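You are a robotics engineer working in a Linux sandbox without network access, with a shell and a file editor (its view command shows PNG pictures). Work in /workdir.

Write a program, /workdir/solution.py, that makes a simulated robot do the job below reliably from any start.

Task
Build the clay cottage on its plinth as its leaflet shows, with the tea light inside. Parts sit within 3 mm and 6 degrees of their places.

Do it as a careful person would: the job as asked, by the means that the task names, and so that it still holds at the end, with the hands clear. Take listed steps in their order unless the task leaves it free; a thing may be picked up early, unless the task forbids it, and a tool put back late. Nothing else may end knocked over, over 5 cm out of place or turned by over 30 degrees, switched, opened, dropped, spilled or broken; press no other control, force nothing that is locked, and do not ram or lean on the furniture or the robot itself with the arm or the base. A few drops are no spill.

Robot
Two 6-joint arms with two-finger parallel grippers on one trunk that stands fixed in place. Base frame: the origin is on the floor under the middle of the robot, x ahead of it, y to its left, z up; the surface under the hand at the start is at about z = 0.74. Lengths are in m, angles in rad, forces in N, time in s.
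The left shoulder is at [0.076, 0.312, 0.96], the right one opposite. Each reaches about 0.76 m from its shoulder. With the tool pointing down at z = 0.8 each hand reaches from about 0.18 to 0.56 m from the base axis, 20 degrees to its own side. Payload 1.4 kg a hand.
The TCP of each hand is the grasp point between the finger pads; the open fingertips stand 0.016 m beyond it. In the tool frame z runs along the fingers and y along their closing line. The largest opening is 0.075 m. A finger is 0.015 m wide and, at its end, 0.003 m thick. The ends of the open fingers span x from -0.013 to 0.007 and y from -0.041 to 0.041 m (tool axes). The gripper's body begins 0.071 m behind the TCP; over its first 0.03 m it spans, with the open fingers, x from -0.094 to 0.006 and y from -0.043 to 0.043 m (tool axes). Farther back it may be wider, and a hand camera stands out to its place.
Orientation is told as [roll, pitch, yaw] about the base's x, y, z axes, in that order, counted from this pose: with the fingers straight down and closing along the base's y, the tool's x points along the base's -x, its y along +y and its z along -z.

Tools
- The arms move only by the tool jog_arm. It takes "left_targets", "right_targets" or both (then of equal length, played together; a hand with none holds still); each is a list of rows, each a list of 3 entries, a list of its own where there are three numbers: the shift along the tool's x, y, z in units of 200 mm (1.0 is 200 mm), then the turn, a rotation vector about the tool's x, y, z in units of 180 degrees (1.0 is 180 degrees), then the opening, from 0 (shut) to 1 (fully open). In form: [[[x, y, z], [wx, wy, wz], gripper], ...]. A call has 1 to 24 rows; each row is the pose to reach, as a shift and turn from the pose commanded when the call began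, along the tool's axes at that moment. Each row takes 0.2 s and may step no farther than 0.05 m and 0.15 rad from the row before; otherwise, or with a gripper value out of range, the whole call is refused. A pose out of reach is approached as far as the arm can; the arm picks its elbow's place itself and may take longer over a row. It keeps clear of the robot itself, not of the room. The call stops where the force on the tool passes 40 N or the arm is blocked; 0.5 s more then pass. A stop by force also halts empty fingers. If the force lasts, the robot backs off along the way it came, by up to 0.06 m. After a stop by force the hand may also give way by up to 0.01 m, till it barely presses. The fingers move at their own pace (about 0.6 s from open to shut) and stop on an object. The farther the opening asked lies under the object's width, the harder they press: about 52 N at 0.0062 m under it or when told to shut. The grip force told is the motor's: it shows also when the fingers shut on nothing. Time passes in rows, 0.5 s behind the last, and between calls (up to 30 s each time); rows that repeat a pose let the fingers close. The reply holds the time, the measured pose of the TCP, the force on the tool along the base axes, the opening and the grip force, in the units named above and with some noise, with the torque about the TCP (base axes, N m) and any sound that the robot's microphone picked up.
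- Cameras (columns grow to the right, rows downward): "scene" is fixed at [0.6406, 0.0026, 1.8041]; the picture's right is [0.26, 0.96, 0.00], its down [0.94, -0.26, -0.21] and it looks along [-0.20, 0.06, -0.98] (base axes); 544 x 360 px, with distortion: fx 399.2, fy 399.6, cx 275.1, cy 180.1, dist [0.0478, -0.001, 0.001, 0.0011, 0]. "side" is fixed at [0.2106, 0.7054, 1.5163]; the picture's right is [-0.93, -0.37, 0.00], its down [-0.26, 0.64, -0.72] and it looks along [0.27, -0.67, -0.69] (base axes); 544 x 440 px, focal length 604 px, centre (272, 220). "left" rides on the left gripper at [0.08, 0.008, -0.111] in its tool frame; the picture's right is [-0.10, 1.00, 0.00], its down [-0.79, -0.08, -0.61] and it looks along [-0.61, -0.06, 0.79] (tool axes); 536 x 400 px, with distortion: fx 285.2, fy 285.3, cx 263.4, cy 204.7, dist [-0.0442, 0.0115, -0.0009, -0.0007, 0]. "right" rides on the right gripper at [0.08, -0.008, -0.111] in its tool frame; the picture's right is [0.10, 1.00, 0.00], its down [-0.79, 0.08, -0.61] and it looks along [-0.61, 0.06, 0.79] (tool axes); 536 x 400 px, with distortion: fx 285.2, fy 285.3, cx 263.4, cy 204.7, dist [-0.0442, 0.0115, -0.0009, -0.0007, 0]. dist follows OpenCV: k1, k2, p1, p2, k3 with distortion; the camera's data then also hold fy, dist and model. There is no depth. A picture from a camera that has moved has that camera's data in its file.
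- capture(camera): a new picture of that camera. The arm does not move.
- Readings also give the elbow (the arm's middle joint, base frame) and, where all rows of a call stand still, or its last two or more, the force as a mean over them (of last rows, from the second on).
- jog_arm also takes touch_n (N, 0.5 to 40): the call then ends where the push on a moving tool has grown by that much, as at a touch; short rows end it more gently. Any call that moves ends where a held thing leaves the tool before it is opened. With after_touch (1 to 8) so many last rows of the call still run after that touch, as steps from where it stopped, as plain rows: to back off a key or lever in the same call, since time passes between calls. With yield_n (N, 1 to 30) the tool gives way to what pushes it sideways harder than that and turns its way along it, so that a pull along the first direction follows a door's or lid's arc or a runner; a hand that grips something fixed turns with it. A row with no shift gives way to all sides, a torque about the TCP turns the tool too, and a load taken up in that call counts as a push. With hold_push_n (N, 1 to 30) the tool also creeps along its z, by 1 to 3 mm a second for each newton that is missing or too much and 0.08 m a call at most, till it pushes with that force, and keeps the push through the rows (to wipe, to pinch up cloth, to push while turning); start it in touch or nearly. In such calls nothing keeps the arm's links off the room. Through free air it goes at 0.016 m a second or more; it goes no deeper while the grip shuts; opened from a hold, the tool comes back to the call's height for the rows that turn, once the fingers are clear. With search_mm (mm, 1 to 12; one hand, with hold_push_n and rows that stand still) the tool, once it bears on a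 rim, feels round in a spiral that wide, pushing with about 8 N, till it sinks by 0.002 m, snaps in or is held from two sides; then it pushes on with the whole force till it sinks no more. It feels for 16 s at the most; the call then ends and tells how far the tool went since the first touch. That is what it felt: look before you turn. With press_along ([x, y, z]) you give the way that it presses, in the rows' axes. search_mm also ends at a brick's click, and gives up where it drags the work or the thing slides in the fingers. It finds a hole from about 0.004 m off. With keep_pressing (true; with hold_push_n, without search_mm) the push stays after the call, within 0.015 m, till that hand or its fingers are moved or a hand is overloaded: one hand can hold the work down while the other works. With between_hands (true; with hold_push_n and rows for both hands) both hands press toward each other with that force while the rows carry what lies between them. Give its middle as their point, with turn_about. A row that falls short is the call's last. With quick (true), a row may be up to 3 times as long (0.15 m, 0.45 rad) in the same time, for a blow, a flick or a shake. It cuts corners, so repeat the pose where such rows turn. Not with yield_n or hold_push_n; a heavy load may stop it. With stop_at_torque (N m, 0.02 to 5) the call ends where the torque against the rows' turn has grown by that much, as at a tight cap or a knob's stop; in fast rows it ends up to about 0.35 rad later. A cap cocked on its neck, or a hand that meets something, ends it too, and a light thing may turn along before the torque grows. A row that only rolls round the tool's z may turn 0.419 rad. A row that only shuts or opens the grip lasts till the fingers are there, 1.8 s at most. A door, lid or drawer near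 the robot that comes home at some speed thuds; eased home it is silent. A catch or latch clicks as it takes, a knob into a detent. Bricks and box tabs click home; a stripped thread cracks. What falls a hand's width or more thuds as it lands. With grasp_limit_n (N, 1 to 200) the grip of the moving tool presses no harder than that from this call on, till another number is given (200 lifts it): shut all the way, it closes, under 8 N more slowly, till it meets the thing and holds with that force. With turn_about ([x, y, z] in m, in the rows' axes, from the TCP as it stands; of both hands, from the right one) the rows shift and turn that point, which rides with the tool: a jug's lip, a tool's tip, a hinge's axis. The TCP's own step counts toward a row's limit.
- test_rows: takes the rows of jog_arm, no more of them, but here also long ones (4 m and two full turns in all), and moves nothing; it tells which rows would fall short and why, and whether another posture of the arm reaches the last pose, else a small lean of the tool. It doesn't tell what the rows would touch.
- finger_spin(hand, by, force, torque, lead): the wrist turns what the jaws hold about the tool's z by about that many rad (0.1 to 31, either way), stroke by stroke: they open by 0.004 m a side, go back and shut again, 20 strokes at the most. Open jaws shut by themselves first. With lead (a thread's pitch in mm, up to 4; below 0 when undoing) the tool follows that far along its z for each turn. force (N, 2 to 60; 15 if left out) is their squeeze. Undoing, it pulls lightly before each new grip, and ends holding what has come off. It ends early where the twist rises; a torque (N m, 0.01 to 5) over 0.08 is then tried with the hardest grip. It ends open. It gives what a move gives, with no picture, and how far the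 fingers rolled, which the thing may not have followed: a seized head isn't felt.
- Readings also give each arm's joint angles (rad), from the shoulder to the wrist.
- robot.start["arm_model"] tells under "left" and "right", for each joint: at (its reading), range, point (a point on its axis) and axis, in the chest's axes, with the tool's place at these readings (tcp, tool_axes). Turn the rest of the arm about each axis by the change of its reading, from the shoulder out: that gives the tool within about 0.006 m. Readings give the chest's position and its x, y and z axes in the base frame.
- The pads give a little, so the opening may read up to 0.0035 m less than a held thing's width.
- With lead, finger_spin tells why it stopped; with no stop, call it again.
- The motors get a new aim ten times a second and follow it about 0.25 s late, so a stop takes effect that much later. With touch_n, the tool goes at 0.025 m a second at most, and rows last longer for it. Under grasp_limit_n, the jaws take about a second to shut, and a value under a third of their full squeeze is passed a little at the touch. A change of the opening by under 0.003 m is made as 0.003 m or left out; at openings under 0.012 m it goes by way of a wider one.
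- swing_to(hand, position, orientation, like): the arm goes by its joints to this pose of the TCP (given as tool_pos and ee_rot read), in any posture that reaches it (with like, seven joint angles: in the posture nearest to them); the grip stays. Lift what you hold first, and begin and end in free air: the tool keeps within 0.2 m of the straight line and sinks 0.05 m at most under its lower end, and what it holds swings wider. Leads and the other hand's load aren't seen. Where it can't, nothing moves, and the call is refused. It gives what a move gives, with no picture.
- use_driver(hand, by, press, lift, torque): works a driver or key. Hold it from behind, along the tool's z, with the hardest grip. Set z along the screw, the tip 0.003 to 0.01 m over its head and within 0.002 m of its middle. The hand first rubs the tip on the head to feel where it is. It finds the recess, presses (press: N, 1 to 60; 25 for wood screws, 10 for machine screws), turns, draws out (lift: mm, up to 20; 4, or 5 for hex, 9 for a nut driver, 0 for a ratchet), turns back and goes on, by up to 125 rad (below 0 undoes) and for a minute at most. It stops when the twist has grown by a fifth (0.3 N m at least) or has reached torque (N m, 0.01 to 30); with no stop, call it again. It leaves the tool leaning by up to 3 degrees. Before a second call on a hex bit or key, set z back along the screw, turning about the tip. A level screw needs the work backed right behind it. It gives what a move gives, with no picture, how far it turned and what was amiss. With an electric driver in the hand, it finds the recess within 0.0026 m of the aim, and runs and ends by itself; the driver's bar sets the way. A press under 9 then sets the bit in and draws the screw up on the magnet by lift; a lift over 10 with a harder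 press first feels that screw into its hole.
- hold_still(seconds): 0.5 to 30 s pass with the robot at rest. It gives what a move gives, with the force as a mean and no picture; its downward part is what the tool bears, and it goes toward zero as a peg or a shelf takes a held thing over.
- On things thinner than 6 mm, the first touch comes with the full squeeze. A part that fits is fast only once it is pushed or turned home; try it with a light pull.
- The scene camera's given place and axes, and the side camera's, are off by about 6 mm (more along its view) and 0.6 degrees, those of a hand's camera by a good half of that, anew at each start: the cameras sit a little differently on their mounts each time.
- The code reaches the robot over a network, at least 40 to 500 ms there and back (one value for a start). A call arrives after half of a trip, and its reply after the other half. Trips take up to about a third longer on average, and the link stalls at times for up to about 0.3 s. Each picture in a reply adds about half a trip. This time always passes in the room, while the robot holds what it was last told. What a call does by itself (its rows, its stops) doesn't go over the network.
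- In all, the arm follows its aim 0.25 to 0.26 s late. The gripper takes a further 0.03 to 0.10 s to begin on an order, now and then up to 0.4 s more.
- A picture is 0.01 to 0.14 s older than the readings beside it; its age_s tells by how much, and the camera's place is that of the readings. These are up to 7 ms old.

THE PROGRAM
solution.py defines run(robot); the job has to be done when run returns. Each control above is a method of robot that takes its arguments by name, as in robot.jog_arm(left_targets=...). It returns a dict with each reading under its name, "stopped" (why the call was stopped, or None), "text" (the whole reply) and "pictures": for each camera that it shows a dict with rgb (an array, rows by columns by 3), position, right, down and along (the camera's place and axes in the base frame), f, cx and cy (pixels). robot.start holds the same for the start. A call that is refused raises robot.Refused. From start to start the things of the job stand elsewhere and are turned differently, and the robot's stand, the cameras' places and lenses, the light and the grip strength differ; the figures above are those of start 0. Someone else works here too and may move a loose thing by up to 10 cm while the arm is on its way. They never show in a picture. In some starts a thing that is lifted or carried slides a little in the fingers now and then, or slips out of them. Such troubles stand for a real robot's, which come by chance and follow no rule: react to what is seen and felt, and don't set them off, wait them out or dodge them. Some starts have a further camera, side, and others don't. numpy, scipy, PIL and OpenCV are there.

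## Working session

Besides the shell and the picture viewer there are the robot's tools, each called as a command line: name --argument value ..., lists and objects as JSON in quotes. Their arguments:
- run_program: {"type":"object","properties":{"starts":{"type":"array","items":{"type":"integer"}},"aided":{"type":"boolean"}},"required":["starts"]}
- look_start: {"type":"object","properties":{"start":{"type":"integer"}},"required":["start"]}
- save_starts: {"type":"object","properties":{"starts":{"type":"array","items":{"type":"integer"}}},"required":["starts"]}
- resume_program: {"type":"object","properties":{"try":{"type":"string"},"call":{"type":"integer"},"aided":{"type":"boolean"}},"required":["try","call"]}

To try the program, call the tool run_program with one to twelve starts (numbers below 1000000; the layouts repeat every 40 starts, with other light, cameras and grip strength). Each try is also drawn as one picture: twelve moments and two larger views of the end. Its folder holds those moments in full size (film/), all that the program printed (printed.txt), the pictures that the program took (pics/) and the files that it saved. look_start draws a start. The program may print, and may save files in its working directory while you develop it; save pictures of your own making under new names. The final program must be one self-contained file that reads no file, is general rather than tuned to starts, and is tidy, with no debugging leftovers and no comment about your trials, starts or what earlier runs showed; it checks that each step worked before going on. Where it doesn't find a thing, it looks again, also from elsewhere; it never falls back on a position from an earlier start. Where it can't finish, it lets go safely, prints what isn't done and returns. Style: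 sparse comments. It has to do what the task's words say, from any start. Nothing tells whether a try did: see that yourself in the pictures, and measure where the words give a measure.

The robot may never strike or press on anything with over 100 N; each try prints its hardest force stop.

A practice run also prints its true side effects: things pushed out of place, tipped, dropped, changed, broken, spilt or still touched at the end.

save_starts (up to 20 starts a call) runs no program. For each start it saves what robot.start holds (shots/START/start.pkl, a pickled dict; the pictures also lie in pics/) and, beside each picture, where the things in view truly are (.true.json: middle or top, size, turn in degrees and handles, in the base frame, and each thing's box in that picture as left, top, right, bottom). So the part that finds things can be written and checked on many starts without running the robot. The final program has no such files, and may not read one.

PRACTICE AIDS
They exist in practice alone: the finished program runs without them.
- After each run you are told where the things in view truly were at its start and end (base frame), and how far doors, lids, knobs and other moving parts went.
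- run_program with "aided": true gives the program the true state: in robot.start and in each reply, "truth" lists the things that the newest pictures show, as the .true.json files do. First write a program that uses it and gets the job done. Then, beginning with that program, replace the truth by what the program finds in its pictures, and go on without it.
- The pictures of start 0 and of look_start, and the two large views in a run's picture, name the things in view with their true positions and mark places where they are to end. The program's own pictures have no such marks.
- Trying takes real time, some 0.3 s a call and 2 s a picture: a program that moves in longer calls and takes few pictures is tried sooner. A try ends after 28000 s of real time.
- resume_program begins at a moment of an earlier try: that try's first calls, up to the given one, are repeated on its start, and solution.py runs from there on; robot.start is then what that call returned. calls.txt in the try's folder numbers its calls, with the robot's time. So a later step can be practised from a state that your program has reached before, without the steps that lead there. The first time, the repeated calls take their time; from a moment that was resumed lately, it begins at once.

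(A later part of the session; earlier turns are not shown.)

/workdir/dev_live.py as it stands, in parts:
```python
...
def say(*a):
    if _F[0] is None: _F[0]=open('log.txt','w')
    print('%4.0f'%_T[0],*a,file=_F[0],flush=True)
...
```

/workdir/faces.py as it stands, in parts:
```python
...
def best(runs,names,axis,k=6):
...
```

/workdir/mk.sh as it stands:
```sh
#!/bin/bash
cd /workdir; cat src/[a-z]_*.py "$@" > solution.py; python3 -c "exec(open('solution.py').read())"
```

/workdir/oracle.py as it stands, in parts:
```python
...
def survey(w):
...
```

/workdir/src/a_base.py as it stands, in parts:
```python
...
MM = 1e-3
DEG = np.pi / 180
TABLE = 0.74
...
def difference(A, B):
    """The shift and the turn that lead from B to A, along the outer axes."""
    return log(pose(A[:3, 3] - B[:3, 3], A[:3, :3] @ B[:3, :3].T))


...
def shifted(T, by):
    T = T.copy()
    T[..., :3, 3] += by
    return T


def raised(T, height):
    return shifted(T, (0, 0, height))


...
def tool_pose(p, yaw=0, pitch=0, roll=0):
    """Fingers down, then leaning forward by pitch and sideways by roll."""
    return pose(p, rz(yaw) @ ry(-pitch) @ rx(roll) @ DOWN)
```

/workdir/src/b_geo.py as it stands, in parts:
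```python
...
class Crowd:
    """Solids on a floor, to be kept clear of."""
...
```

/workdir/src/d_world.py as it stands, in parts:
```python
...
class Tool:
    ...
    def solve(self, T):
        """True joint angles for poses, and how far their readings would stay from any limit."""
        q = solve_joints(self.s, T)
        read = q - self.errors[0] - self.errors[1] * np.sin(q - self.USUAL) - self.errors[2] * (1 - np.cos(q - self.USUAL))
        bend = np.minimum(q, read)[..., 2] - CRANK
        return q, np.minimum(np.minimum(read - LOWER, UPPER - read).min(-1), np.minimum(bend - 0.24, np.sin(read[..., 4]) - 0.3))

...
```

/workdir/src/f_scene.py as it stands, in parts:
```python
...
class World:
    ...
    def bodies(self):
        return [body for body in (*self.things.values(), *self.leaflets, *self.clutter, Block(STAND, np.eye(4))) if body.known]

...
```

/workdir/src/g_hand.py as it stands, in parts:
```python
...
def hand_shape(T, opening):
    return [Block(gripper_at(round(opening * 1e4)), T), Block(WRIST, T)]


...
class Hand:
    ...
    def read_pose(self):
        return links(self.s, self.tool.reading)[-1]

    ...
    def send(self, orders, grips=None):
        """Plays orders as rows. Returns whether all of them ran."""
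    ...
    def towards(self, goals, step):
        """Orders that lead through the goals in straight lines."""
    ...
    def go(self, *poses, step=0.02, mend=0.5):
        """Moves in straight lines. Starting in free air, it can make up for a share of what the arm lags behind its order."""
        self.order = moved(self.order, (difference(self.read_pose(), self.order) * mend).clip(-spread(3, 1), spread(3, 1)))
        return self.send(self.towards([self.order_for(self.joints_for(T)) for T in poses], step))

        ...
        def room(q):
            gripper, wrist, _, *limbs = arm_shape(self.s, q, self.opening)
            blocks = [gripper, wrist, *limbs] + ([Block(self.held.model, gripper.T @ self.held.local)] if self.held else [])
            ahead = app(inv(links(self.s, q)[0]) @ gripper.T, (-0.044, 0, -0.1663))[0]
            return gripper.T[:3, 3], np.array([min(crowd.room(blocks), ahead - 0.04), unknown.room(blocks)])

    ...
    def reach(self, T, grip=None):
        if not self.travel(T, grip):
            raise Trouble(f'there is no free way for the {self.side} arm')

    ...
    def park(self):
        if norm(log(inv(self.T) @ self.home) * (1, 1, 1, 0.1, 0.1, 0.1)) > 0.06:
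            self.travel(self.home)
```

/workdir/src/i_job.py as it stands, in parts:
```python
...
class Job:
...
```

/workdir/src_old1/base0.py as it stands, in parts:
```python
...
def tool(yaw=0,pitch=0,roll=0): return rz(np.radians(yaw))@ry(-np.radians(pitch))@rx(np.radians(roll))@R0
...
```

```bash
cd /workdir && cat src/d_world.py && sed -n 1,171p src/a_base.py
```

```text
# ---------------------------------------------------------------- what is known, and how well

def spread(shift, angle):
    """Six standard deviations from millimetres and degrees, each one number or three."""
    return np.r_[np.ones(3) * shift * MM, np.ones(3) * angle * DEG]


class Filter:
    """The joint covariance of all errors. Each owner folds corrections into its own values."""

    def __init__(self):
        self.P = np.zeros((0, 0))
        self.owners = []

    def allot(self, owner, sd):
        first = len(self.P)
        self.P = np.pad(self.P, (0, len(sd)))
        self.P[first:, first:] = np.diag(np.square(sd))
        self.owners.append(owner)
        return slice(first, len(self.P))

    def fade(self, at, keep, sd):
        self.P[at] *= np.reshape(keep, (-1, 1))
        self.P[:, at] *= keep
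        self.P[at, at] += np.diag(np.square(sd))

    def update(self, D, information, pull):
        PD = self.P @ D.T
        gain = PD @ np.linalg.inv(np.eye(len(D)) + information @ D @ PD)
        self.P -= gain @ information @ PD.T
        self.P = (self.P + self.P.T) / 2
        step = gain @ pull
        for owner in self.owners:
            owner.correct(step[owner.at])

    def state(self):
        return self.P.copy(), [dict(vars(owner)) for owner in self.owners]

    def restore(self, state):
        self.P = state[0].copy()
        for owner, values in zip(self.owners, state[1]):
            vars(owner).update(values)


class Frame:
    """A camera or a body, placed relative to what carries it."""

    def __init__(self, filter, name, model=None):
        self.filter, self.name, self.model = filter, name, model
        self.kind = name.rstrip(' 12')
        self.parent = self.local = self.last_seen = None
        self.at = filter.allot(self, np.zeros(6))

    @property
    def known(self):
        return self.local is not None and (self.parent is None or self.parent.known)

    @property
    def T(self):
        return self.local if self.parent is None else self.parent.T @ self.local

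    @property
    def root(self):
        return self.parent.root if isinstance(self.parent, Frame) else self

    def jacobian(self):
        J = np.zeros((6, len(self.filter.P))) if self.parent is None else self.parent.jacobian()
        J[:, self.at] += adjoint(self.T)
        return J

    def correct(self, step):
        if self.local is not None:
            self.local = self.local @ exp(step)

    def put(self, parent, local, sd):
        self.parent, self.local = parent, local
        self.filter.fade(self.at, 0, np.zeros(6))
        self.loosen(sd)

    def lose(self):
        self.last_seen = self.T[:3, 3] if self.known else self.last_seen
        self.parent = self.local = None

    def hand_to(self, parent, sd):
        self.put(parent, self.T if parent is None else inv(parent.T) @ self.T, sd)

    def loosen(self, sd):
        """Adds doubt along the frame's own axes, or along those of the tool that holds it."""
        A = (adjoint(inv(self.local)) if self.model and isinstance(self.parent, Tool) else np.eye(6)) * sd
        if self.kind in ROUND:
            A[5] = 0
        self.filter.P[self.at, self.at] += A @ A.T

    def seen_at(self, T, camera, sd):
        D = adjoint(inv(self.T)) @ (self.jacobian() - camera.jacobian())
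        self.filter.update(D, np.diag(sd ** -2), log(inv(self.T) @ T) / sd ** 2)


class Tool:
    """Where a hand truly is: each joint's reading plus a learnt error and a wandering slack."""

    # Per joint: offset, two terms of the angle, sag under load, play under load, play by direction, slack.
    PRIOR = np.array([[30] * 6, [20, 25, 20, 20, 15, 10], [15, 15, 15, 10, 10, 5], [0, 2, 3, 10, 10, 5],
                      [0, 0, 0, 5, 4, 5], [3, 1, 1, 2, 2, 2], [2, 2, 2.5, 3, 3, 3]]) * 1e-3
    USUAL = np.array([0.2, 0.6, 1.4, 1.1, 1.57, 0])
    USUAL_LOAD = np.array([0, 9.0, 6.0, 0, 0, 0])
    known = True

    def __init__(self, filter, s, reading):
        self.filter, self.s = filter, s
        self.errors = np.zeros_like(self.PRIOR)
        self.at = filter.allot(self, self.PRIOR.ravel())
        self.reading, self.direction = reading, np.zeros(6)
        self.read(reading)

    def terms(self, q):
        load = gravity_torques(self.s, links(self.s, q))
        return np.array([np.ones(6), np.sin(q - self.USUAL), 1 - np.cos(q - self.USUAL), load - self.USUAL_LOAD,
                         np.tanh(load / 0.05), self.direction, np.ones(6)])

    def read(self, reading):
        travel = reading - self.reading
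        keep = np.exp(-np.abs(travel) / 0.15 - norm(travel) / 0.6 - 0.02)
        self.errors = np.r_[self.errors[:-1], self.errors[-1:] * keep]
        self.filter.fade(slice(self.at.stop - 6, self.at.stop), keep, self.PRIOR[-1] * np.sqrt(1 - keep ** 2))
        self.direction = np.clip(self.direction + travel / 0.005, -1, 1)
        self.reading, self.basis = reading, self.terms(reading)
        self.correct(0 * self.PRIOR.ravel())

    def correct(self, step):
        self.errors = self.errors + step.reshape(-1, 6)
        self.q = self.reading + (self.errors * self.basis).sum(0)
        *self.joints, self.T = links(self.s, self.q)

    def jacobian(self):
        axes = np.array([F[:3, :3] @ axis for F, axis in zip(self.joints, joint_axes(self.s))])
        screws = np.c_[np.cross([F[:3, 3] for F in self.joints], axes), axes].T
        J = np.zeros((6, len(self.filter.P)))
        J[:, self.at] = (screws[:, None] * self.basis).reshape(6, -1)
        return J

    def loosen(self, times=3):
        self.filter.fade(slice(self.at.stop - 6, self.at.stop), 1, times * self.PRIOR[-1])

    def solve(self, T):
        """True joint angles for poses, and how far their readings would stay from any limit."""
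        q = solve_joints(self.s, T)
        read = q - self.errors[0] - self.errors[1] * np.sin(q - self.USUAL) - self.errors[2] * (1 - np.cos(q - self.USUAL))
        bend = np.minimum(q, read)[..., 2] - CRANK
        return q, np.minimum(np.minimum(read - LOWER, UPPER - read).min(-1), np.minimum(bend - 0.24, np.sin(read[..., 4]) - 0.3))

    def reading_for(self, q):
        """What the joints will read when they truly stand at q."""
        errors = self.errors.copy()
        errors[-1] *= np.exp(-np.abs(q - self.q) / 0.15 - norm(q - self.q) / 0.6)
        return q - (errors * self.terms(q - self.q + self.reading)).sum(0)
"""Builds the tea-light cottage on its plinth, in the order of the leaflet.

Solid models of the kit are matched to the edges in each picture. One Kalman filter holds the
places of all things together with the errors of the arms and cameras. Grasps and paths are
planned on those models, and every part is checked by eye once it has been let go.
"""
import collections
import contextlib
import copy
import functools
import itertools
import operator

import cv2
import numpy as np
from scipy.linalg import block_diag
from scipy.ndimage import gaussian_filter1d
from scipy.spatial import ConvexHull
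from scipy.spatial.transform import Rotation

MM = 1e-3
DEG = np.pi / 180
TABLE = 0.74
FULL_OPENING = 0.075
FAR = 0.04
cheapness = operator.itemgetter(0)


# ---------------------------------------------------------------- poses

def turn(vector):
    return cv2.Rodrigues(np.array(vector, float))[0]


def rx(angle):
    return turn((angle, 0, 0))


def ry(angle):
    return turn((0, angle, 0))


def rz(angle):
    return turn((0, 0, angle))


def pose(p=(0, 0, 0), R=None):
    T = np.eye(4)
    T[:3, 3] = p
    if R is not None:
        T[:3, :3] = R
    return T


def spot(x, y, z, yaw=0):
    """A pose from millimetres and degrees."""
    return pose(np.array([x, y, z]) * MM, rz(yaw * DEG))


def inv(T):
    return pose(-T[:3, :3].T @ T[:3, 3], T[:3, :3].T)


def app(T, points):
    return np.asarray(points, float) @ T[:3, :3].T + T[:3, 3]


def exp(twist):
    return pose(twist[:3], turn(twist[3:]))


def log(T):
    return np.r_[T[:3, 3], Rotation.from_matrix(T[:3, :3]).as_rotvec()]


def difference(A, B):
    """The shift and the turn that lead from B to A, along the outer axes."""
    return log(pose(A[:3, 3] - B[:3, 3], A[:3, :3] @ B[:3, :3].T))


def moved(T, by):
    return pose(T[:3, 3] + by[:3], turn(by[3:]) @ T[:3, :3])


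def adjoint(T):
    R = T[:3, :3]
    return np.block([[R, np.cross(T[:3, 3], R.T).T], [np.zeros((3, 3)), R]])


def shifted(T, by):
    T = T.copy()
    T[..., :3, 3] += by
    return T


def raised(T, height):
    return shifted(T, (0, 0, height))


def between(A, B, share):
    return A @ exp(log(inv(A) @ B) * share)


def norm(v):
    return np.linalg.norm(v, axis=-1)


def heading(T):
    return np.arctan2(T[1, 0], T[0, 0])


# ---------------------------------------------------------------- kinematics

SIGN = {'left': 1, 'right': -1}
DOWN = np.diag([-1.0, 1.0, -1.0])
LOWER = np.array([-1.9, -1.536, 0.035, -1.536, 0.035, -2.059])
UPPER = np.array([1.5, 2.059, 3.054, 1.536, 3.107, 2.059])
UPPER_ARM, FOREARM, CRANK = 0.264, np.hypot(0.06, 0.245), np.arctan2(0.06, 0.245)


def shoulder(s):
    return np.array([0.06, 0.3 * s, 0.96])


def joint_axes(s):
    return np.array([[0, 0, -s], [0, 1, 0], [0, 1, 0], [0, 1, 0], [-s, 0, 0], [0, 1, 0]], float)


def links(s, q):
    """The frames of the six joints and, last, of the tool."""
    offsets = [shoulder(s), (0.02, 0, 0), (0, 0, UPPER_ARM), (-0.06, 0, 0.245), (0, 0, 0.074), (0, 0, 0)]
    frames, T = [], np.eye(4)
    for offset, axis, angle in zip(offsets, joint_axes(s), q):
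        T = T @ pose(offset, turn(axis * angle))
        frames.append(T)
    return frames + [T @ pose((0.044, -0.1663 * s, 0), rx(s * np.pi / 2))]


def solve_joints(s, T):
    """Joint angles for one tool pose or a stack of them; the elbow stays a little bent."""
    R = T[..., :3, :3]
    wrist = T[..., :3, 3] - R @ (0.044, 0, 0.1663) - shoulder(s)
    azimuth = np.arctan2(wrist[..., 1], wrist[..., 0])
    c, n = np.cos(azimuth)[..., None], np.sin(azimuth)[..., None]
    out, across, up = c * R[..., 0, :] + n * R[..., 1, :], c * R[..., 1, :] - n * R[..., 0, :], R[..., 2, :]
    q5 = np.arccos(np.clip(-s * across[..., 2], -1, 1))
    q6 = np.arctan2(-s * across[..., 0], across[..., 1])
    pitch = (np.arctan2(out[..., 2], up[..., 2]) + np.pi / 2) % (2 * np.pi) - np.pi / 2
    x = np.hypot(wrist[..., 0], wrist[..., 1]) - 0.02 - 0.074 * np.sin(pitch)
    z = wrist[..., 2] - 0.074 * np.cos(pitch)
    bend = np.arccos(np.clip((x * x + z * z - UPPER_ARM ** 2 - FOREARM ** 2) / (2 * UPPER_ARM * FOREARM), -1, 0.995))
    q2 = np.arctan2(x, z) - np.arctan2(FOREARM * np.sin(bend), UPPER_ARM + FOREARM * np.cos(bend))
    return np.stack([-s * azimuth, q2, bend + CRANK, pitch - q2 - bend - CRANK, q5, q6], -1)


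def gravity_torques(s, frames):
    masses = [(1, 1.3, (0, 0, 0.13)), (2, 1.0, (-0.05, 0, 0.12)), (3, 0.85, (0, 0, 0.06)), (6, 0.75, (-0.04, 0, -0.08))]
    torques = np.zeros(6)
    for j, axis in enumerate(joint_axes(s)):
        lever = sum(m * (app(frames[k], c) - frames[j][:3, 3]) for k, m, c in masses if k >= j)
        torques[j] = 9.81 * (frames[j][:3, :3] @ axis) @ (-lever[1], lever[0], 0)
    return torques


def camera_mount(s):
    return pose((0.0804, 0.008 * s, -0.1108), turn((-0.4965, -0.5474, 1.6018) if s > 0 else (-0.5335, -0.4837, 1.4156)))


def tool_pose(p, yaw=0, pitch=0, roll=0):
    """Fingers down, then leaning forward by pitch and sideways by roll."""
    return pose(p, rz(yaw) @ ry(-pitch) @ rx(roll) @ DOWN)
```

```bash
cd /workdir && sed -n 31,165p runs/016_start4/log.txt | grep -v "R at" | cut -c1-130 | awk '{ $0=$0; print }' | sed 's/PL:.*//' | head -120
```

```text
 144 EXP wall 2 pitch 8
 148   #23 R   
 148   #24 L  lag[ 0.9  1.5 -2.7] 
 153   #26 L at[-1.3 0.4 21.4 0.2 0.2 0.1] lag[ 1.2 -0.2  2. ] 
 155   #28 L at[-0.5 -0.1 17.1 0.2 0.1 0.1] lag[0.7 0.8 0.9] 
 158   #29 L at[-0.8 -0.4 4.1 0.0 -0.1 0.2] lag[0.5 0.4 1.8] 
 158 RES wall T True fin None z 4.1 [[1.1, 0.6, 13.2], [0.3, 5.0]] slip [0.3 -0.1 -0.7 0.1 -0.1 0.3] pl 0.1
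 161   #31 L at[-0.8 -1.8 15.9 -5.4 -0.0 -0.5] lag[ 1.  -0.1 -0.8] 
 167   #32 L at[0.9 -0.5 -1.2 -1.5 0.3 0.2] lag[-0.8  0.6  0.8] 
 167 RES wall S6 True fin None z -1.2 [[-0.3, -2.5, 12.0], [1.7, 1.5, 2.3], [2.7, 1.2, -0.7]] slip [0.3 -0.1 -0.7 0.3 0.0 0.3] pl 
 170   #34 L at[1.0 1.1 11.1 -0.1 -0.2 -0.4] lag[-0.4 -0.3 -5.4] 
 190   QTEXT 18s ['the left tool went since the first touch: [0.0008, -0.0007, -0.0001]']
 190   #35 L at[-2.4 4.1 6.6 1.8 0.1 -0.1] lag[ 0.4  0.1 -0.3] 
 190 RES wall Q False fin None z 6.6 [[-1.4, -0.8, 10.0], [0.2, -5.2, 5.8]] slip [0.3 0.0 -0.6 -0.1 -0.1 0.1] pl 0.1
 193   #37 L at[-2.2 4.2 7.4 15.1 0.4 0.1] lag[  2.2  -0.9 -10.9] 
 200   #38 L at[-4.1 3.7 6.8 1.5 0.2 -0.0] lag[ 3.2 -2.9  7. ] 
 200 RES wall S15 False fin None z 6.8 [[-1.4, -5.0, 5.5], [-2.9, -3.1, 4.8], [-3.5, -2.8, 6.2]] slip [0.3 0.0 -0.7 -0.0 -0.1 0.1]
 204   #40 L at[-3.7 3.6 8.8 -4.9 1.3 -0.3] lag[ 4.3 -2.6 -9.4] 
 226   #41 L at[-2.8 3.3 7.2 -2.9 0.3 0.4] lag[ 4.5 -9.6  6. ] 
 226 RES wall TL False fin None z 7.2 [[-4.2, 3.4, 7.5], [3.9, 7.1], [4.4, 6.4], [4.2, 6.4], [3.7, 6.3], [4.6, 7.3], [3.7, 6.8], [
 230   #43 L at[-2.3 3.4 7.6 10.7 0.7 0.3] lag[ 1.8 -0.5 -9.9] 
 237   #44 L at[-3.2 2.9 6.8 2.4 0.5 0.0] lag[ 1.1 -1.8  7.4] 
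 237 RES wall S10 False fin None z 6.8 [[-2.2, -3.3, 5.7], [-2.5, -2.2, 4.9], [-2.0, -2.8, 6.4]] slip [0.4 0.1 -0.8 0.0 -0.1 0.1] 
 240   #46 L at[-2.7 2.5 8.0 1.4 1.0 0.1] lag[ 2.6 -1.2 -8.7] 
 257   #47 L at[-2.2 2.5 6.9 2.5 0.7 -0.3] lag[ 3.2 -7.2  3.6] 
 257 RES wall T False fin None z 6.9 [[-3.0, -3.3, 7.3], [-2.8, 6.1], [-2.9, 6.9], [-2.7, 6.9], [-3.2, 6.2], [-3.3, 6.3], [-2.6, 5
 261   #49 L at[-1.6 1.9 8.2 -3.8 1.2 0.1] lag[ 1.1 -3.1 -9.3] 
 267   #50 L at[-1.6 2.8 6.9 1.4 0.8 -0.6] lag[1.4 0.3 7.7] 
 267 RES wall S6 False fin None z 6.9 [[-1.8, 2.5, 7.4], [-0.4, 4.0, 6.4], [-1.3, 3.1, 6.3]] slip [0.4 0.0 -0.7 0.0 -0.2 0.0] pl 0
 270   #52 L at[-1.0 2.3 8.2 2.0 0.9 -0.2] lag[ 1.1 -1.4 -8.7] 
 289   QTEXT 17s ['the left tool went since the first touch: [0.001, -0.0018, 0.0]']
 289   #53 L at[-1.9 2.3 7.0 -0.8 0.3 -0.3] lag[ 0.8  1.2 -0.4] 
 289 RES wall Q False fin None z 7.0 [[-0.5, -2.3, 7.3], [-1.0, -2.9, 7.6]] slip [0.5 0.0 -1.1 -0.0 -0.3 0.0] pl 0.0
 292   #55 L at[-1.6 2.0 8.2 -13.6 0.4 0.0] lag[ 2.1 -3.3 -9.6] 
 300   #56 L at[-1.3 2.3 6.8 0.2 0.4 -0.1] lag[ 1.6 -0.7  7.7] 
 300 RES wall S15 False fin None z 6.8 [[-1.7, 2.3, 6.3], [-1.0, 3.4, 6.3], [0.2, 3.8, 6.2]] slip [0.3 0.1 -0.6 0.1 -0.2 0.0] pl 0
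 303   #58 L at[-1.0 2.2 7.5 -4.6 0.2 0.2] lag[ 1.4 -2.5 -9.1] 
 326   #59 L at[-0.9 3.0 6.9 -3.0 0.3 0.4] lag[ 2.4 -7.9  5. ] 
 326 RES wall TL False fin None z 6.9 [[0.8, 2.3, 7.0], [2.6, 6.7], [3.5, 6.9], [3.4, 6.8], [2.8, 6.4], [3.4, 6.4], [3.6, 6.4], [2
 330   #61 L at[-0.4 3.1 7.3 10.9 0.2 0.4] lag[  0.6  -0.5 -10.1] 
 336   #62 L at[-2.3 2.9 6.8 2.2 0.2 -0.2] lag[ 0.9 -2.2  7.6] 
 336 RES wall S10 False fin None z 6.8 [[-0.1, -3.5, 6.3], [-1.4, -1.9, 5.0], [-1.6, -2.6, 6.6]] slip [0.4 0.0 -0.8 -0.0 -0.0 0.1]
 339   #64 L at[-1.8 2.5 7.8 2.1 0.6 0.3] lag[ 2.1 -0.8 -8.8] 
 357   #65 L at[-2.3 2.6 6.9 2.9 0.4 0.0] lag[ 3.8 -7.8  4. ] 
 357 RES wall T False fin None z 6.9 [[1.7, -2.5, 7.6], [-3.6, 7.6], [-3.0, 7.6], [-2.4, 7.2], [-3.1, 7.5], [-2.9, 7.2], [-3.6, 7.
 360   #67 L at[-2.0 2.4 7.5 7.0 0.5 0.4] lag[ 1.3  0.1 -9.6] 
 366   #68 L at[-3.0 2.3 6.9 2.3 0.3 -0.4] lag[ 1.6 -1.7  7.9] 
 366 RES wall S6 False fin None z 6.9 [[1.4, -3.1, 7.1], [3.2, -2.7, 7.6], [2.3, -1.7, 6.8]] slip [0.3 0.0 -0.8 0.0 -0.1 0.1] pl 0
 369   #70 L at[-2.6 2.0 7.7 2.3 0.7 -0.0] lag[ 2.1 -0.8 -8.9] 
 387 TEXT stopped in row 3 (left hand): it sank and bears again, or is held from two sides; the commanded pose is now the measured
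 387   QTEXT 16s ['the left tool went since the first touch: [-0.001, 0.0026, -0.0074]', 'stopped in row 3 (left hand): it sank an
 387   #71 L at[-1.9 0.0 -0.4 3.1 0.1 -0.2] lag[ 0.6  1.6 -0.6] 
 387 RES wall Q True fin None z -0.4 [[2.5, -2.6, 8.2], [0.4, -3.0, 1.7]] slip [0.4 0.1 -0.7 0.1 -0.1 -0.1] pl 0.0
 391   #73 L at[-0.8 -0.6 10.5 13.9 0.1 0.1] lag[ 0.8  2.9 -6.1] 
 398   #74 L at[-4.6 -0.7 -0.8 0.4 0.3 0.1] lag[ 3.2 -0.1  1.2] 
 398 RES wall S15 True fin None z -0.8 [[-1.5, -0.8, 8.9], [-3.4, -2.0, 5.2], [-4.7, 0.5, -0.3]] slip [0.0 -0.2 -0.3 0.5 -0.3 0.3]
 401   #76 L at[1.4 0.2 9.8 5.3 0.4 -0.5] lag[-0.2  1.6 -6.4] 
 404   #77 L at[-2.7 -0.1 0.3 5.7 0.6 0.4] lag[ 2.5 -2.6 -0.7] 
 404 RES wall TL True fin None z 0.3 [[-1.0, 0.1, 9.2], [-0.7, 1.7]] slip [0.3 -0.1 -0.6 0.4 -0.1 0.4] pl 0.0
 408   #79 L at[-2.8 -4.7 14.5 -9.7 0.3 -0.5] lag[ 1.6  2.  -1.8] 
 415   #80 L at[-1.3 -0.7 -1.2 -1.4 0.7 0.1] lag[1.5 0.9 1.2] 
 415 RES wall S10 True fin None z -1.2 [[1.0, -1.8, 11.2], [0.2, 0.9, 1.4], [-0.6, 1.0, -0.4]] slip [0.4 -0.1 -0.5 0.3 0.1 0.3] pl
 418   #82 L at[1.3 0.7 10.9 -0.6 0.3 -0.4] lag[ 0.1  0.4 -5.9] 
 423   #83 L at[-2.3 0.3 5.4 -0.2 0.4 -0.0] lag[1.7 0.4 2.9] 
 423 RES wall T True fin None z 5.4 [[0.1, -1.0, 9.8], [0.8, 6.4], [0.8, 5.6]] slip [0.3 0.0 -0.6 -0.2 -0.2 -0.0] pl 0.0
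 426   #85 L at[-0.7 1.1 10.1 4.9 0.2 0.3] lag[ 0.9  1.  -6.3] 
 432   #86 L at[-4.2 -0.8 -0.8 0.1 0.2 0.1] lag[ 3.2 -0.4  0.9] 
 432 RES wall S6 True fin None z -0.8 [[0.8, -1.8, 7.6], [3.9, 0.8, 6.2], [4.3, -0.3, 0.4]] slip [0.0 -0.1 -0.3 0.5 -0.3 0.3] pl 0
 435   #88 L at[-2.5 0.5 9.8 0.1 0.2 -0.2] lag[ 2.7  0.3 -6.3] 
 455   QTEXT 18s ['the left tool went since the first touch: [0.0, 0.0012, 0.0001]']
 455   #89 L at[-2.6 -0.0 -0.9 1.4 0.7 0.2] lag[ 0.5  0.2 -0. ] 
 455 RES wall Q True fin None z -0.9 [[-0.5, -0.8, 8.1], [-2.3, 0.3, -1.5]] slip [0.3 -0.1 -0.6 0.4 -0.2 0.2] pl 0.0
 459   #91 L at[-2.5 -2.0 0.0 -14.2 0.2 0.3] lag[  1.7  -0.3 -17. ] 
 467   #92 L at[-2.3 -0.8 -1.0 -0.2 0.4 -0.2] lag[ 2.7  2.7 -0.5] 
 467 RES wall S15 True fin None z -1.0 [[2.2, -1.7, -0.9], [2.3, -0.9, -2.1], [2.1, 0.1, -0.7]] slip [-0.0 -0.1 -0.0 -0.0 -0.2 0.3
 470   #94 L at[-2.4 -0.2 -0.9 5.5 0.2 0.5] lag[  2.2   1.5 -16.7] 
 474   #95 L at[-2.5 0.1 -1.1 7.0 0.3 0.9] lag[ 2.8 -1.8 -3.2] 
 474 RES wall TL True fin None z -1.1 [[-2.2, -0.4, -1.6], [-0.9, -2.1]] slip [0.0 -0.0 -0.1 -0.1 -0.0 0.3] pl 0.0
 476   #97 L at[-2.3 0.2 -0.5 9.5 0.4 1.0] lag[  2.1   2.2 -17.1] 
 483   #98 L at[-2.6 -0.8 -1.2 1.0 0.3 0.4] lag[ 0.9  0.1 -0.7] 
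 483 RES wall S10 True fin None z -1.2 [[-1.4, -1.7, -1.1], [-2.4, 0.0, -2.3], [-2.2, 1.0, -1.8]] slip [0.1 -0.1 -0.2 0.2 -0.1 0.2
 486   #100 L at[-2.2 -1.0 -0.7 0.1 0.5 0.2] lag[  1.9   1.6 -16.4] 
 489   #101 L at[-2.6 -0.9 -1.2 0.1 0.5 0.2] lag[ 1.8  1.6 -4.6] 
 489 RES wall T True fin None z -1.2 [[-2.2, 0.7, -0.7], [0.5, -1.5]] slip [0.3 -0.0 -0.4 -0.1 0.0 0.0] pl 0.0
 491   #103 L at[-2.2 -1.7 -0.2 -5.8 1.0 0.8] lag[  1.9   0.3 -16.6] 
 498   #104 L at[-1.8 -1.1 -0.9 -0.2 0.5 0.4] lag[ 1.4  1.9 -0.2] 
 498 RES wall S6 True fin None z -0.9 [[-2.1, -1.0, -1.5], [-1.9, 0.4, -2.0], [-0.3, 1.3, -1.4]] slip [-0.1 -0.0 0.0 0.0 -0.2 0.2]
 501   #106 L at[-1.8 -1.2 -0.6 0.0 0.7 0.5] lag[  0.9   1.6 -16.4] 
 520   QTEXT 17s ['the left tool went since the first touch: [0.0007, -0.0015, -0.0003]']
 520   #107 L at[-2.2 -1.4 -1.1 -2.2 0.2 0.7] lag[0.4 0.8 0.4] 
 520 RES wall Q True fin None z -1.1 [[-1.4, -0.5, -1.0], [-1.9, -0.8, -2.1]] slip [0.2 -0.0 -0.3 0.1 0.0 0.1] pl 0.0
 523   #109 L at[-2.2 -2.6 0.1 -14.3 0.3 1.5] lag[  1.9   0.5 -16.8] 
 530   #110 L at[-2.3 -1.1 -1.2 -0.4 0.2 0.6] lag[ 1.3  0.9 -0.6] 
 530 RES wall S15 True fin None z -1.2 [[-2.1, -1.6, -1.3], [-2.2, -0.6, -1.7], [-0.4, 1.8, -1.3]] slip [0.0 0.0 -0.1 -0.1 -0.1 0.
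 534   #112 L at[-1.9 -1.8 -0.4 -5.6 0.1 1.1] lag[  1.8   0.6 -16.9] 
 538   #113 L at[-2.4 -1.8 -0.7 -6.2 0.3 1.2] lag[ 1.   4.9 -2.7] 
 538 RES wall TL True fin None z -0.7 [[-1.8, -0.8, -0.7], [-0.2, -1.8]] slip [0.2 -0.0 -0.3 0.0 0.1 0.2] pl 0.0
 541   #115 L at[-2.4 -2.1 -0.4 -9.2 0.6 1.2] lag[  2.5   0.3 -16.7] 
 548   #116 L at[-2.1 -1.2 -1.2 -0.2 0.4 0.5] lag[ 1.   1.1 -0.5] 
 548 RES wall S10 True fin None z -1.2 [[2.4, -1.7, -0.7], [2.0, -0.4, -1.3], [-0.0, 1.8, -1.4]] slip [-0.1 0.0 -0.0 0.1 -0.2 0.1]
 551 RELAY wall 2
 551 PLACE wall 2 in hand [-0.2 0.0 -0.3 0.0 0.1 0.0] pitch 9
 558   #118 R   
```

```bash
cd /workdir && cat > exp_ctl.py <<'EOF'
def _run2(robot):
    j=Job(robot);w=j.world
    for h in j.hands: h.park()
    w.survey();rng=w.rng
    hand=j.hands[0];best=None
    for k in range(3000):
        x,y=rng.uniform((0.3,0.0),(0.46,0.4));T=tool_pose((x,y,TABLE+0.02),np.arctan2(y-0.3,x-0.06),8*DEG)
        r=Crowd(w.bodies(),0).room(hand_shape(T,0))
        if hand.tool.solve(T)[1]>0.15 and (best is None or r>best[0]): best=r,T
    T=best[1];say('spot',T[:3,3]*1e3,best[0])
    hand.reach(raised(T,0.1),0);hand.go(raised(T,0.04),mend=0)
    base=hand.order
    def mv(x,y,z,step=0.004,tag='',hold=0):
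        O=shifted(base,np.array([x,y,z])*MM);orders=hand.towards([O],step)+[O]*hold
        hand.send(orders);d=difference(hand.read_pose(),base)[:3]*1e3;r=robot.last
        say('%-5s to %5.1f %5.1f %5.1f rows %2d  lag %5.1f %5.1f %5.1f  z %6.1f'%(tag,x,y,z,len(orders),*(d-(x,y,z)),d[2]),'F',np.array(r['left_ft_force']))
        return d
    for z in (0,0,15,15,15,0,0,3,3,6,9,9,6,3,0,0,-3,0,-3): mv(0,0,z,tag='air')
    z=0
    while True:
        z-=6;d=mv(0,0,z,tag='down')
        if d[2]>z+6: break
    top=d[2];say('top',top)
    for dz in (12,12,12,4,-3,12,12,4,-7,-7,-7,12,12,12,4,4,-12,12,12,4): mv(0,0,top+dz,tag='c%+d'%dz)
    for y,dz in ((0,-5),(14,-5),(0,-5),(0,12),(0,12),(0,4),(0,-5),(14,-5),(14,12),(0,12),(0,4),(0,40),(0,4)): mv(0,y,top+dz,tag='s%+d'%dz,step=0.003)
    mv(0,0,top+60)
_run=_run2
_J[0]=type('J',(),dict(parts=[]))
Job.__init__=_init
EOF
./mk.sh dev_live.py exp_ctl.py
```

```text
(no output)
```

run_program --starts '[4,6]'

```text
start 4: the program ran to its end; ended at 102 s after 68 calls; force stops 0; side effects: none; picture: runs/017_start4/film.png
truly, at the start (base frame, m): cottage plinth middle [0.431, 0.072, 0.747], turned 100.0 degrees; doorway gable middle [0.532, 0.369, 0.789], turned -92.0 degrees; window gable middle [0.528, 0.265, 0.789], turned -92.0 degrees; side wall middle [0.477, 0.371, 0.773], turned -92.0 degrees; side wall middle [0.473, 0.267, 0.773], turned -92.0 degrees; clay door middle [0.418, 0.269, 0.768], turned -92.0 degrees; clay fence middle [0.423, 0.373, 0.763], turned -92.0 degrees; roof half middle [0.299, 0.012, 0.752], turned -178.0 degrees; roof half middle [0.593, -0.165, 0.752], turned -17.0 degrees; roof ridge middle [0.408, -0.125, 0.756], turned -113.0 degrees; chimney middle [0.39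, -0.169, 0.763], turned -113.0 degrees; poplar tree middle [0.373, -0.21, 0.78], turned -113.0 degrees; round tree middle [0.355, -0.252, 0.766], turned -113.0 degrees; battery tea light middle [0.313, 0.243, 0.758], turned -27.0 degrees; peg board middle [0.382, -0.187, 0.747], turned -113.0 degrees; slotted board middle [0.475, 0.319, 0.747], turned -92.0 degrees
truly, at the end (base frame, m): cottage plinth middle [0.431, 0.072, 0.747], turned 100.0 degrees; doorway gable middle [0.532, 0.369, 0.789], turned -92.0 degrees; window gable middle [0.528, 0.265, 0.789], turned -92.0 degrees; side wall middle [0.477, 0.371, 0.773], turned -92.0 degrees; side wall middle [0.473, 0.267, 0.773], turned -92.0 degrees; clay door middle [0.418, 0.269, 0.768], turned -92.0 degrees; clay fence middle [0.423, 0.373, 0.763], turned -92.0 degrees; roof half middle [0.299, 0.012, 0.752], turned -178.0 degrees; roof half middle [0.593, -0.165, 0.752], turned -17.0 degrees; roof ridge middle [0.408, -0.125, 0.756], turned -113.0 degrees; chimney middle [0.39, -0.169, 0.763], turned -113.0 degrees; poplar tree middle [0.373, -0.21, 0.78], turned -113.0 degrees; round tree middle [0.355, -0.252, 0.766], turned -113.0 degrees; battery tea light middle [0.313, 0.243, 0.758], turned -27.0 degrees; slotted board middle [0.475, 0.319, 0.747], turned -92.0 degrees; clock movement middle [0.392, -0.461, 0.774], turned -98.0 degrees

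start 6: the program ran to its end; ended at 109 s after 68 calls; force stops 0; side effects: none; picture: runs/017_start6/film.png
truly, at the start (base frame, m): cottage plinth middle [0.435, 0.06, 0.747], turned -85.0 degrees; doorway gable middle [0.486, 0.35, 0.789], turned -98.0 degrees; window gable middle [0.471, 0.247, 0.789], turned -98.0 degrees; side wall middle [0.432, 0.358, 0.773], turned -98.0 degrees; side wall middle [0.417, 0.255, 0.773], turned -98.0 degrees; clay door middle [0.362, 0.263, 0.768], turned -98.0 degrees; clay fence middle [0.377, 0.365, 0.763], turned -98.0 degrees; roof half middle [0.587, -0.118, 0.752], turned 7.0 degrees; roof half middle [0.473, -0.241, 0.752], turned -148.0 degrees; roof ridge middle [0.319, -0.121, 0.756], turned -82.0 degrees; chimney middle [0.325, -0.168, 0.763], turned -82.0 degrees; poplar tree middle [0.331, -0.213, 0.78], turned -82.0 degrees; round tree middle [0.338, -0.257, 0.766], turned -82.0 degrees; battery tea light middle [0.581, 0.144, 0.758], turned -19.0 degrees; slotted board middle [0.424, 0.306, 0.747], turned -98.0 degrees; peg board middle [0.328, -0.188, 0.747], turned -82.0 degrees
truly, at the end (base frame, m): cottage plinth middle [0.435, 0.06, 0.747], turned -85.0 degrees; doorway gable middle [0.486, 0.35, 0.789], turned -98.0 degrees; window gable middle [0.471, 0.247, 0.789], turned -98.0 degrees; side wall middle [0.432, 0.358, 0.773], turned -98.0 degrees; side wall middle [0.417, 0.255, 0.773], turned -98.0 degrees; clay door middle [0.362, 0.263, 0.768], turned -98.0 degrees; clay fence middle [0.377, 0.365, 0.763], turned -98.0 degrees; roof half middle [0.587, -0.118, 0.752], turned 7.0 degrees; roof half middle [0.473, -0.241, 0.752], turned -148.0 degrees; roof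 ridge middle [0.319, -0.121, 0.756], turned -82.0 degrees; chimney middle [0.325, -0.168, 0.763], turned -82.0 degrees; poplar tree middle [0.331, -0.213, 0.78], turned -82.0 degrees; round tree middle [0.338, -0.257, 0.766], turned -82.0 degrees; battery tea light middle [0.581, 0.144, 0.758], turned -19.0 degrees; slotted board middle [0.424, 0.306, 0.747], turned -98.0 degrees; clock movement middle [0.342, -0.461, 0.774], turned -98.0 degrees
```

```bash
cd /workdir && paste <(cut -c5-90 runs/017_start4/log.txt) <(cut -c40-90 runs/017_start6/log.txt) | sed 's/  */ /g'
```

```text
 spot [312.4 390.9 760. ] 0.034	88176314183
 air to 0.0 0.0 0.0 rows 1 lag -1.5 0.1 -0.0 z -0.0 F [-0.6 0.4 0.4	 lag 0.7 -1.3 2.0 z 2.0 F [ 1. 1.3 -0.4
 air to 0.0 0.0 0.0 rows 1 lag -1.5 0.1 -0.0 z -0.0 F [0.2 1. 0.2]	 lag 0.7 -1.3 2.0 z 2.0 F [ 0.1 0.2 -0.3
 air to 0.0 0.0 15.0 rows 4 lag -3.6 -1.1 -3.0 z 12.0 F [1. 0.3 0.2]	 lag -1.6 0.6 -2.2 z 12.8 F [-0.8 -0.8 -1.2
 air to 0.0 0.0 15.0 rows 1 lag -2.9 -0.8 -2.7 z 12.3 F [-0.3 -0.3 -0.9	 lag -1.9 0.1 -2.2 z 12.8 F [-0.5 -0.2 0. 
 air to 0.0 0.0 15.0 rows 1 lag -2.9 -0.8 -2.7 z 12.3 F [ 1.3 0. -1.1	 lag -1.9 0.1 -2.2 z 12.8 F [-0.3 0.4 -0.4
 air to 0.0 0.0 0.0 rows 4 lag 0.7 1.0 1.4 z 1.4 F [0.7 0.2 0. ]	 lag -0.1 -0.9 1.9 z 1.9 F [-0.3 -0.4 1. 
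 air to 0.0 0.0 0.0 rows 1 lag 0.9 0.5 1.4 z 1.4 F [ 0.2 -0.4 0.6	 lag -0.1 -0.9 1.9 z 1.9 F [ 0.2 -0.6 0.9
 air to 0.0 0.0 3.0 rows 1 lag -0.8 -0.1 -1.5 z 1.5 F [ 0.3 -0.7 0.4	 lag -1.1 -0.3 -1.1 z 1.9 F [-0.2 -0.3 0.2
 air to 0.0 0.0 3.0 rows 1 lag -0.8 -0.1 -1.5 z 1.5 F [0.2 0.9 0.4]	 lag -1.1 -0.3 -1.1 z 1.9 F [-0.1 0.4 -0.9
 air to 0.0 0.0 6.0 rows 1 lag -2.3 -0.6 -2.4 z 3.6 F [ 0.4 -0.5 -0.9	 lag -2.1 0.9 -2.8 z 3.2 F [-1.3 0.6 0.1
 air to 0.0 0.0 9.0 rows 1 lag -3.1 -1.2 -2.0 z 7.0 F [-0.7 0.2 -0.5	 lag -2.5 -0.2 -1.9 z 7.1 F [ 2.6 -0.6 -1.5
 air to 0.0 0.0 9.0 rows 1 lag -3.2 -0.9 -2.0 z 7.0 F [-0.2 -0.1 -1.3	 lag -2.1 0.2 -2.0 z 7.0 F [-0.1 -0.3 -0.7
 air to 0.0 0.0 6.0 rows 1 lag -1.6 -0.4 0.9 z 6.9 F [0. 0.6 0.6]	 lag -0.8 -1.1 0.9 z 6.9 F [-1.8 0.3 0.8
 air to 0.0 0.0 3.0 rows 1 lag -0.3 0.1 0.7 z 3.7 F [-0.1 -0.7 0.3	 lag -0.1 -1.5 2.1 z 5.1 F [-0.7 0.2 1. 
 air to 0.0 0.0 0.0 rows 1 lag -0.5 0.0 0.2 z 0.2 F [1.2 0.8 0.4]	 lag 0.8 -0.4 1.7 z 1.7 F [-0.8 -0.9 1.4
 air to 0.0 0.0 0.0 rows 1 lag -0.5 0.0 0.2 z 0.2 F [0.2 0.2 0.6]	 lag 0.4 -1.2 1.7 z 1.7 F [1.3 0.3 0.9]
 air to 0.0 0.0 -3.0 rows 1 lag -0.2 0.7 1.5 z -1.5 F [0.8 1. 0.8]	 lag -0.1 -0.9 1.6 z -1.4 F [0.4 0.6 0.9]
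 air to 0.0 0.0 0.0 rows 1 lag -1.4 -0.6 -1.2 z -1.2 F [-0.1 0.8 -0.1	 lag -1.2 0.3 -1.3 z -1.3 F [-0.4 -1.1 -1.1
 air to 0.0 0.0 -3.0 rows 1 lag -0.1 -0.1 1.3 z -1.7 F [-1. 0.5 -0.3	 lag -0.6 -0.0 1.1 z -1.9 F [-1.8 0.6 1.4
 down to 0.0 0.0 -6.0 rows 1 lag 0.7 0.4 1.5 z -4.5 F [0.2 0.2 0.7]	 lag 0.0 -1.6 1.6 z -4.4 F [ 0.6 -0.4 -0.1
 down to 0.0 0.0 -12.0 rows 2 lag 0.0 -0.1 1.6 z -10.4 F [-1.3 -0.6 1.1	 lag 0.1 -1.6 1.0 z -11.0 F [-0.4 0.9 0.6
 down to 0.0 0.0 -18.0 rows 2 lag 0.7 0.2 1.5 z -16.5 F [-0.1 -0.1 0.1	 lag 0.6 -0.7 1.7 z -16.3 F [0. 0. 0.7]
 down to 0.0 0.0 -24.0 rows 2 lag 0.4 0.3 1.4 z -22.6 F [-0.1 0.6 0.3	 lag 1.3 -1.1 1.8 z -22.2 F [-0.4 0.5 0.4
 down to 0.0 0.0 -30.0 rows 2 lag 0.3 0.9 1.9 z -28.1 F [ 1.2 0.3 -0.1	 lag 0.8 -1.4 2.3 z -27.7 F [-0.3 0.8 1.6
 down to 0.0 0.0 -36.0 rows 2 lag 0.8 0.2 2.3 z -33.7 F [-0.1 0.4 0.8	 lag 0.6 -2.0 2.0 z -34.0 F [1.7 0.4 0.5]
 down to 0.0 0.0 -42.0 rows 2 lag 0.4 0.0 2.1 z -39.9 F [0.5 0. 1.1]	 lag 0.3 -1.1 1.8 z -40.2 F [-0.4 0.8 -0.4
 down to 0.0 0.0 -48.0 rows 2 lag -0.1 0.2 3.2 z -44.8 F [-0.9 -1. 3.1	 lag 0.4 -1.9 3.3 z -44.7 F [-1.4 0.6 3.9
 down to 0.0 0.0 -54.0 rows 2 lag 0.5 0.1 9.2 z -44.8 F [-1.6 -0.3 10.3	 lag 0.7 -1.9 9.3 z -44.7 F [-1. 0.8 9.8
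 top -44.835102199187624	
 c+12 to 0.0 0.0 -32.8 rows 6 lag -1.5 -1.3 -1.9 z -34.8 F [ 1.5 1.8 -1.9	 lag -2.3 0.3 -3.0 z -35.7 F [-0.3 -0.2 -0.2
 c+12 to 0.0 0.0 -32.8 rows 1 lag -1.7 -0.7 -1.9 z -34.8 F [ 0.7 0.2 -1.1	 lag -2.3 0.3 -3.0 z -35.7 F [-0.9 -0.1 -0.4
 c+12 to 0.0 0.0 -32.8 rows 1 lag -1.7 -0.7 -1.9 z -34.8 F [0. 0.7 0. ]	 lag -2.3 0.3 -3.0 z -35.7 F [-0.2 0.2 -0.5
 c+4 to 0.0 0.0 -40.8 rows 3 lag 1.1 0.3 1.8 z -39.0 F [ 0.7 -0.3 0.5	 lag 0.2 -1.1 1.1 z -39.6 F [ 0.7 -0.9 1.5
 c-3 to 0.0 0.0 -47.8 rows 2 lag 0.4 0.3 3.4 z -44.5 F [ 0.2 -0.2 3.9	 lag 0.7 -1.3 3.0 z -44.7 F [-0.4 1.1 4.7
 c+12 to 0.0 0.0 -32.8 rows 4 lag -3.3 -1.3 -2.9 z -35.7 F [-0.3 0.2 -1.1	 lag -2.0 0.7 -1.3 z -34.0 F [-0.2 0.2 -0.6
 c+12 to 0.0 0.0 -32.8 rows 1 lag -3.4 -1.3 -1.8 z -34.7 F [-0.4 0.5 -0.7	 lag -2.0 0.7 -1.3 z -34.0 F [ 0.1 -0.2 -0.9
 c+4 to 0.0 0.0 -40.8 rows 3 lag -1.1 -0.5 1.8 z -39.0 F [0. 0.3 1.6]	 lag 0.7 -1.3 1.8 z -38.9 F [-0.3 -0.7 1.2
 c-7 to 0.0 0.0 -51.8 rows 3 lag 0.2 -0.6 7.0 z -44.8 F [-1.1 -0.5 7.9	 lag 1.1 -1.6 6.8 z -44.9 F [-2.2 1.4 7.2
 c-7 to 0.0 0.0 -51.8 rows 1 lag 0.0 -0.1 7.0 z -44.8 F [-2.1 -0.6 8.5	 lag 1.1 -1.6 6.8 z -44.9 F [-1.2 0.7 6.3
 c-7 to 0.0 0.0 -51.8 rows 1 lag 0.0 -0.1 7.0 z -44.8 F [-1.8 0.1 8. 	 lag 1.1 -1.6 6.8 z -44.9 F [-1. -0.5 6.3
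 c+12 to 0.0 0.0 -32.8 rows 5 lag -2.5 -1.0 -2.2 z -35.1 F [-0.5 0.5 -1.2	 lag -1.7 -0.6 -2.3 z -35.0 F [-0.2 0.3 -0.5
 c+12 to 0.0 0.0 -32.8 rows 1 lag -2.5 -1.0 -2.2 z -35.1 F [ 0.1 -0.3 -0.3	 lag -2.0 -0.4 -1.5 z -34.2 F [-0.6 0. -1.3
 c+12 to 0.0 0.0 -32.8 rows 1 lag -2.5 -1.0 -2.2 z -35.1 F [-0.3 0.2 0.1	 lag -2.0 -0.4 -1.5 z -34.2 F [ 0.5 0.5 -0.2
 c+4 to 0.0 0.0 -40.8 rows 3 lag 1.2 -0.4 1.5 z -39.3 F [ 0.5 1. -0.6	 lag 1.6 -1.2 1.3 z -39.4 F [ 0.5 -0.5 0.3
 c+4 to 0.0 0.0 -40.8 rows 1 lag 0.9 0.2 1.5 z -39.3 F [-0.4 -0.1 0.5	 lag 1.4 -1.7 1.3 z -39.4 F [-0.1 -0.4 1. 
 c-12 to 0.0 0.0 -56.8 rows 5 lag 0.6 0.1 11.5 z -45.4 F [-1.4 -0.6 13.9	 lag 0.5 -1.8 12.0 z -44.7 F [-2.6 1.3 13.1
 c+12 to 0.0 0.0 -32.8 rows 7 lag -1.8 -0.8 -1.2 z -34.1 F [0.4 0. 0.3]	 lag -1.6 -0.7 -1.5 z -34.3 F [ 1.3 0.3 -1.3
 c+12 to 0.0 0.0 -32.8 rows 1 lag -2.3 -1.1 -1.7 z -34.6 F [ 0.5 0.8 -0.7	 lag -1.6 -0.7 -1.5 z -34.3 F [ 0.2 -0.2 -0.2
 c+4 to 0.0 0.0 -40.8 rows 3 lag -0.2 0.1 1.0 z -39.9 F [-0.6 -0.9 0.9	 lag 0.7 -1.3 1.8 z -38.9 F [-0.4 0.2 1.2
 s-5 to 0.0 0.0 -49.8 rows 4 lag 0.5 0.1 5.0 z -44.8 F [-0.5 1.6 5.4	 lag 1.1 -1.6 4.8 z -44.9 F [-0.8 1.4 4.3
 s-5 to 0.0 14.0 -49.8 rows 5 lag 0.3 -11.3 5.4 z -44.5 F [-1.5 -3.2 5.8	 lag 1.9 -13.5 4.9 z -44.8 F [-1.2 -2.9 3.2
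 s-5 to 0.0 0.0 -49.8 rows 5 lag 1.7 -0.1 5.4 z -44.4 F [-0.4 0.2 6.2	 lag 1.1 -1.8 4.9 z -44.8 F [-0.8 1.4 5. 
 s+12 to 0.0 0.0 -32.8 rows 6 lag -0.8 -1.7 -2.0 z -34.8 F [ 0.7 -0.1 -1.6	 lag -2.5 -0.2 -1.3 z -34.0 F [-0.6 0.2 -0.4
 s+12 to 0.0 0.0 -32.8 rows 1 lag -1.2 -1.8 -2.4 z -35.3 F [ 0.6 -0.2 -0.1	 lag -2.5 -0.2 -1.3 z -34.0 F [-0.6 0.4 -0.6
 s+4 to 0.0 0.0 -40.8 rows 3 lag 1.2 -0.0 2.0 z -38.8 F [-1.6 -0.7 1.7	 lag -1.0 -1.6 1.6 z -39.1 F [-0.6 1.2 0.7
 s-5 to 0.0 0.0 -49.8 rows 4 lag 1.7 -0.7 5.3 z -44.5 F [0.2 1.2 4.3]	 lag -0.6 -1.9 4.7 z -45.0 F [-0.2 -0.1 5.4
 s-5 to 0.0 14.0 -49.8 rows 5 lag 1.3 -11.9 5.4 z -44.4 F [-0.9 -3.7 3.5	 lag 1.1 -13.7 5.0 z -44.8 F [-0.3 -3.7 5. 
 s+12 to 0.0 14.0 -32.8 rows 6 lag -2.5 -4.3 -2.1 z -34.9 F [-0.2 0.2 -1.1	 lag -1.5 -2.0 -1.4 z -34.1 F [-1.2 -0.8 -1.1
 s+12 to 0.0 0.0 -32.8 rows 5 lag -0.3 -0.0 -0.3 z -33.1 F [ 1.4 0.5 -0.6	 lag -0.4 -0.2 0.6 z -32.1 F [ 0.1 0.8 -0.4
 s+4 to 0.0 0.0 -40.8 rows 3 lag 1.3 -0.5 2.5 z -38.3 F [ 0.3 -0.2 0.3	 lag 0.4 -0.6 1.1 z -39.6 F [ 0.9 -0.3 0. 
 s+40 to 0.0 0.0 -4.8 rows 13 lag -1.6 -1.6 -2.0 z -6.8 F [-0.1 0.3 -0.8	 lag -1.5 -0.3 -2.0 z -6.7 F [ 1.7 -0.7 -2. 
 s+4 to 0.0 0.0 -40.8 rows 12 lag 0.4 -1.5 1.2 z -39.6 F [0.3 0.1 0.2]	 lag -0.3 -1.0 2.6 z -38.1 F [-0.6 -0.2 0.3
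 to 0.0 0.0 15.2 rows 14 lag -2.5 -1.6 -1.7 z 13.4 F [-0.4 -0.7 0. 	 lag -1.9 -0.8 -2.4 z 12.9 F [ 0.6 -0.7 -0.8
 END real 91 cpu 10 []	
```

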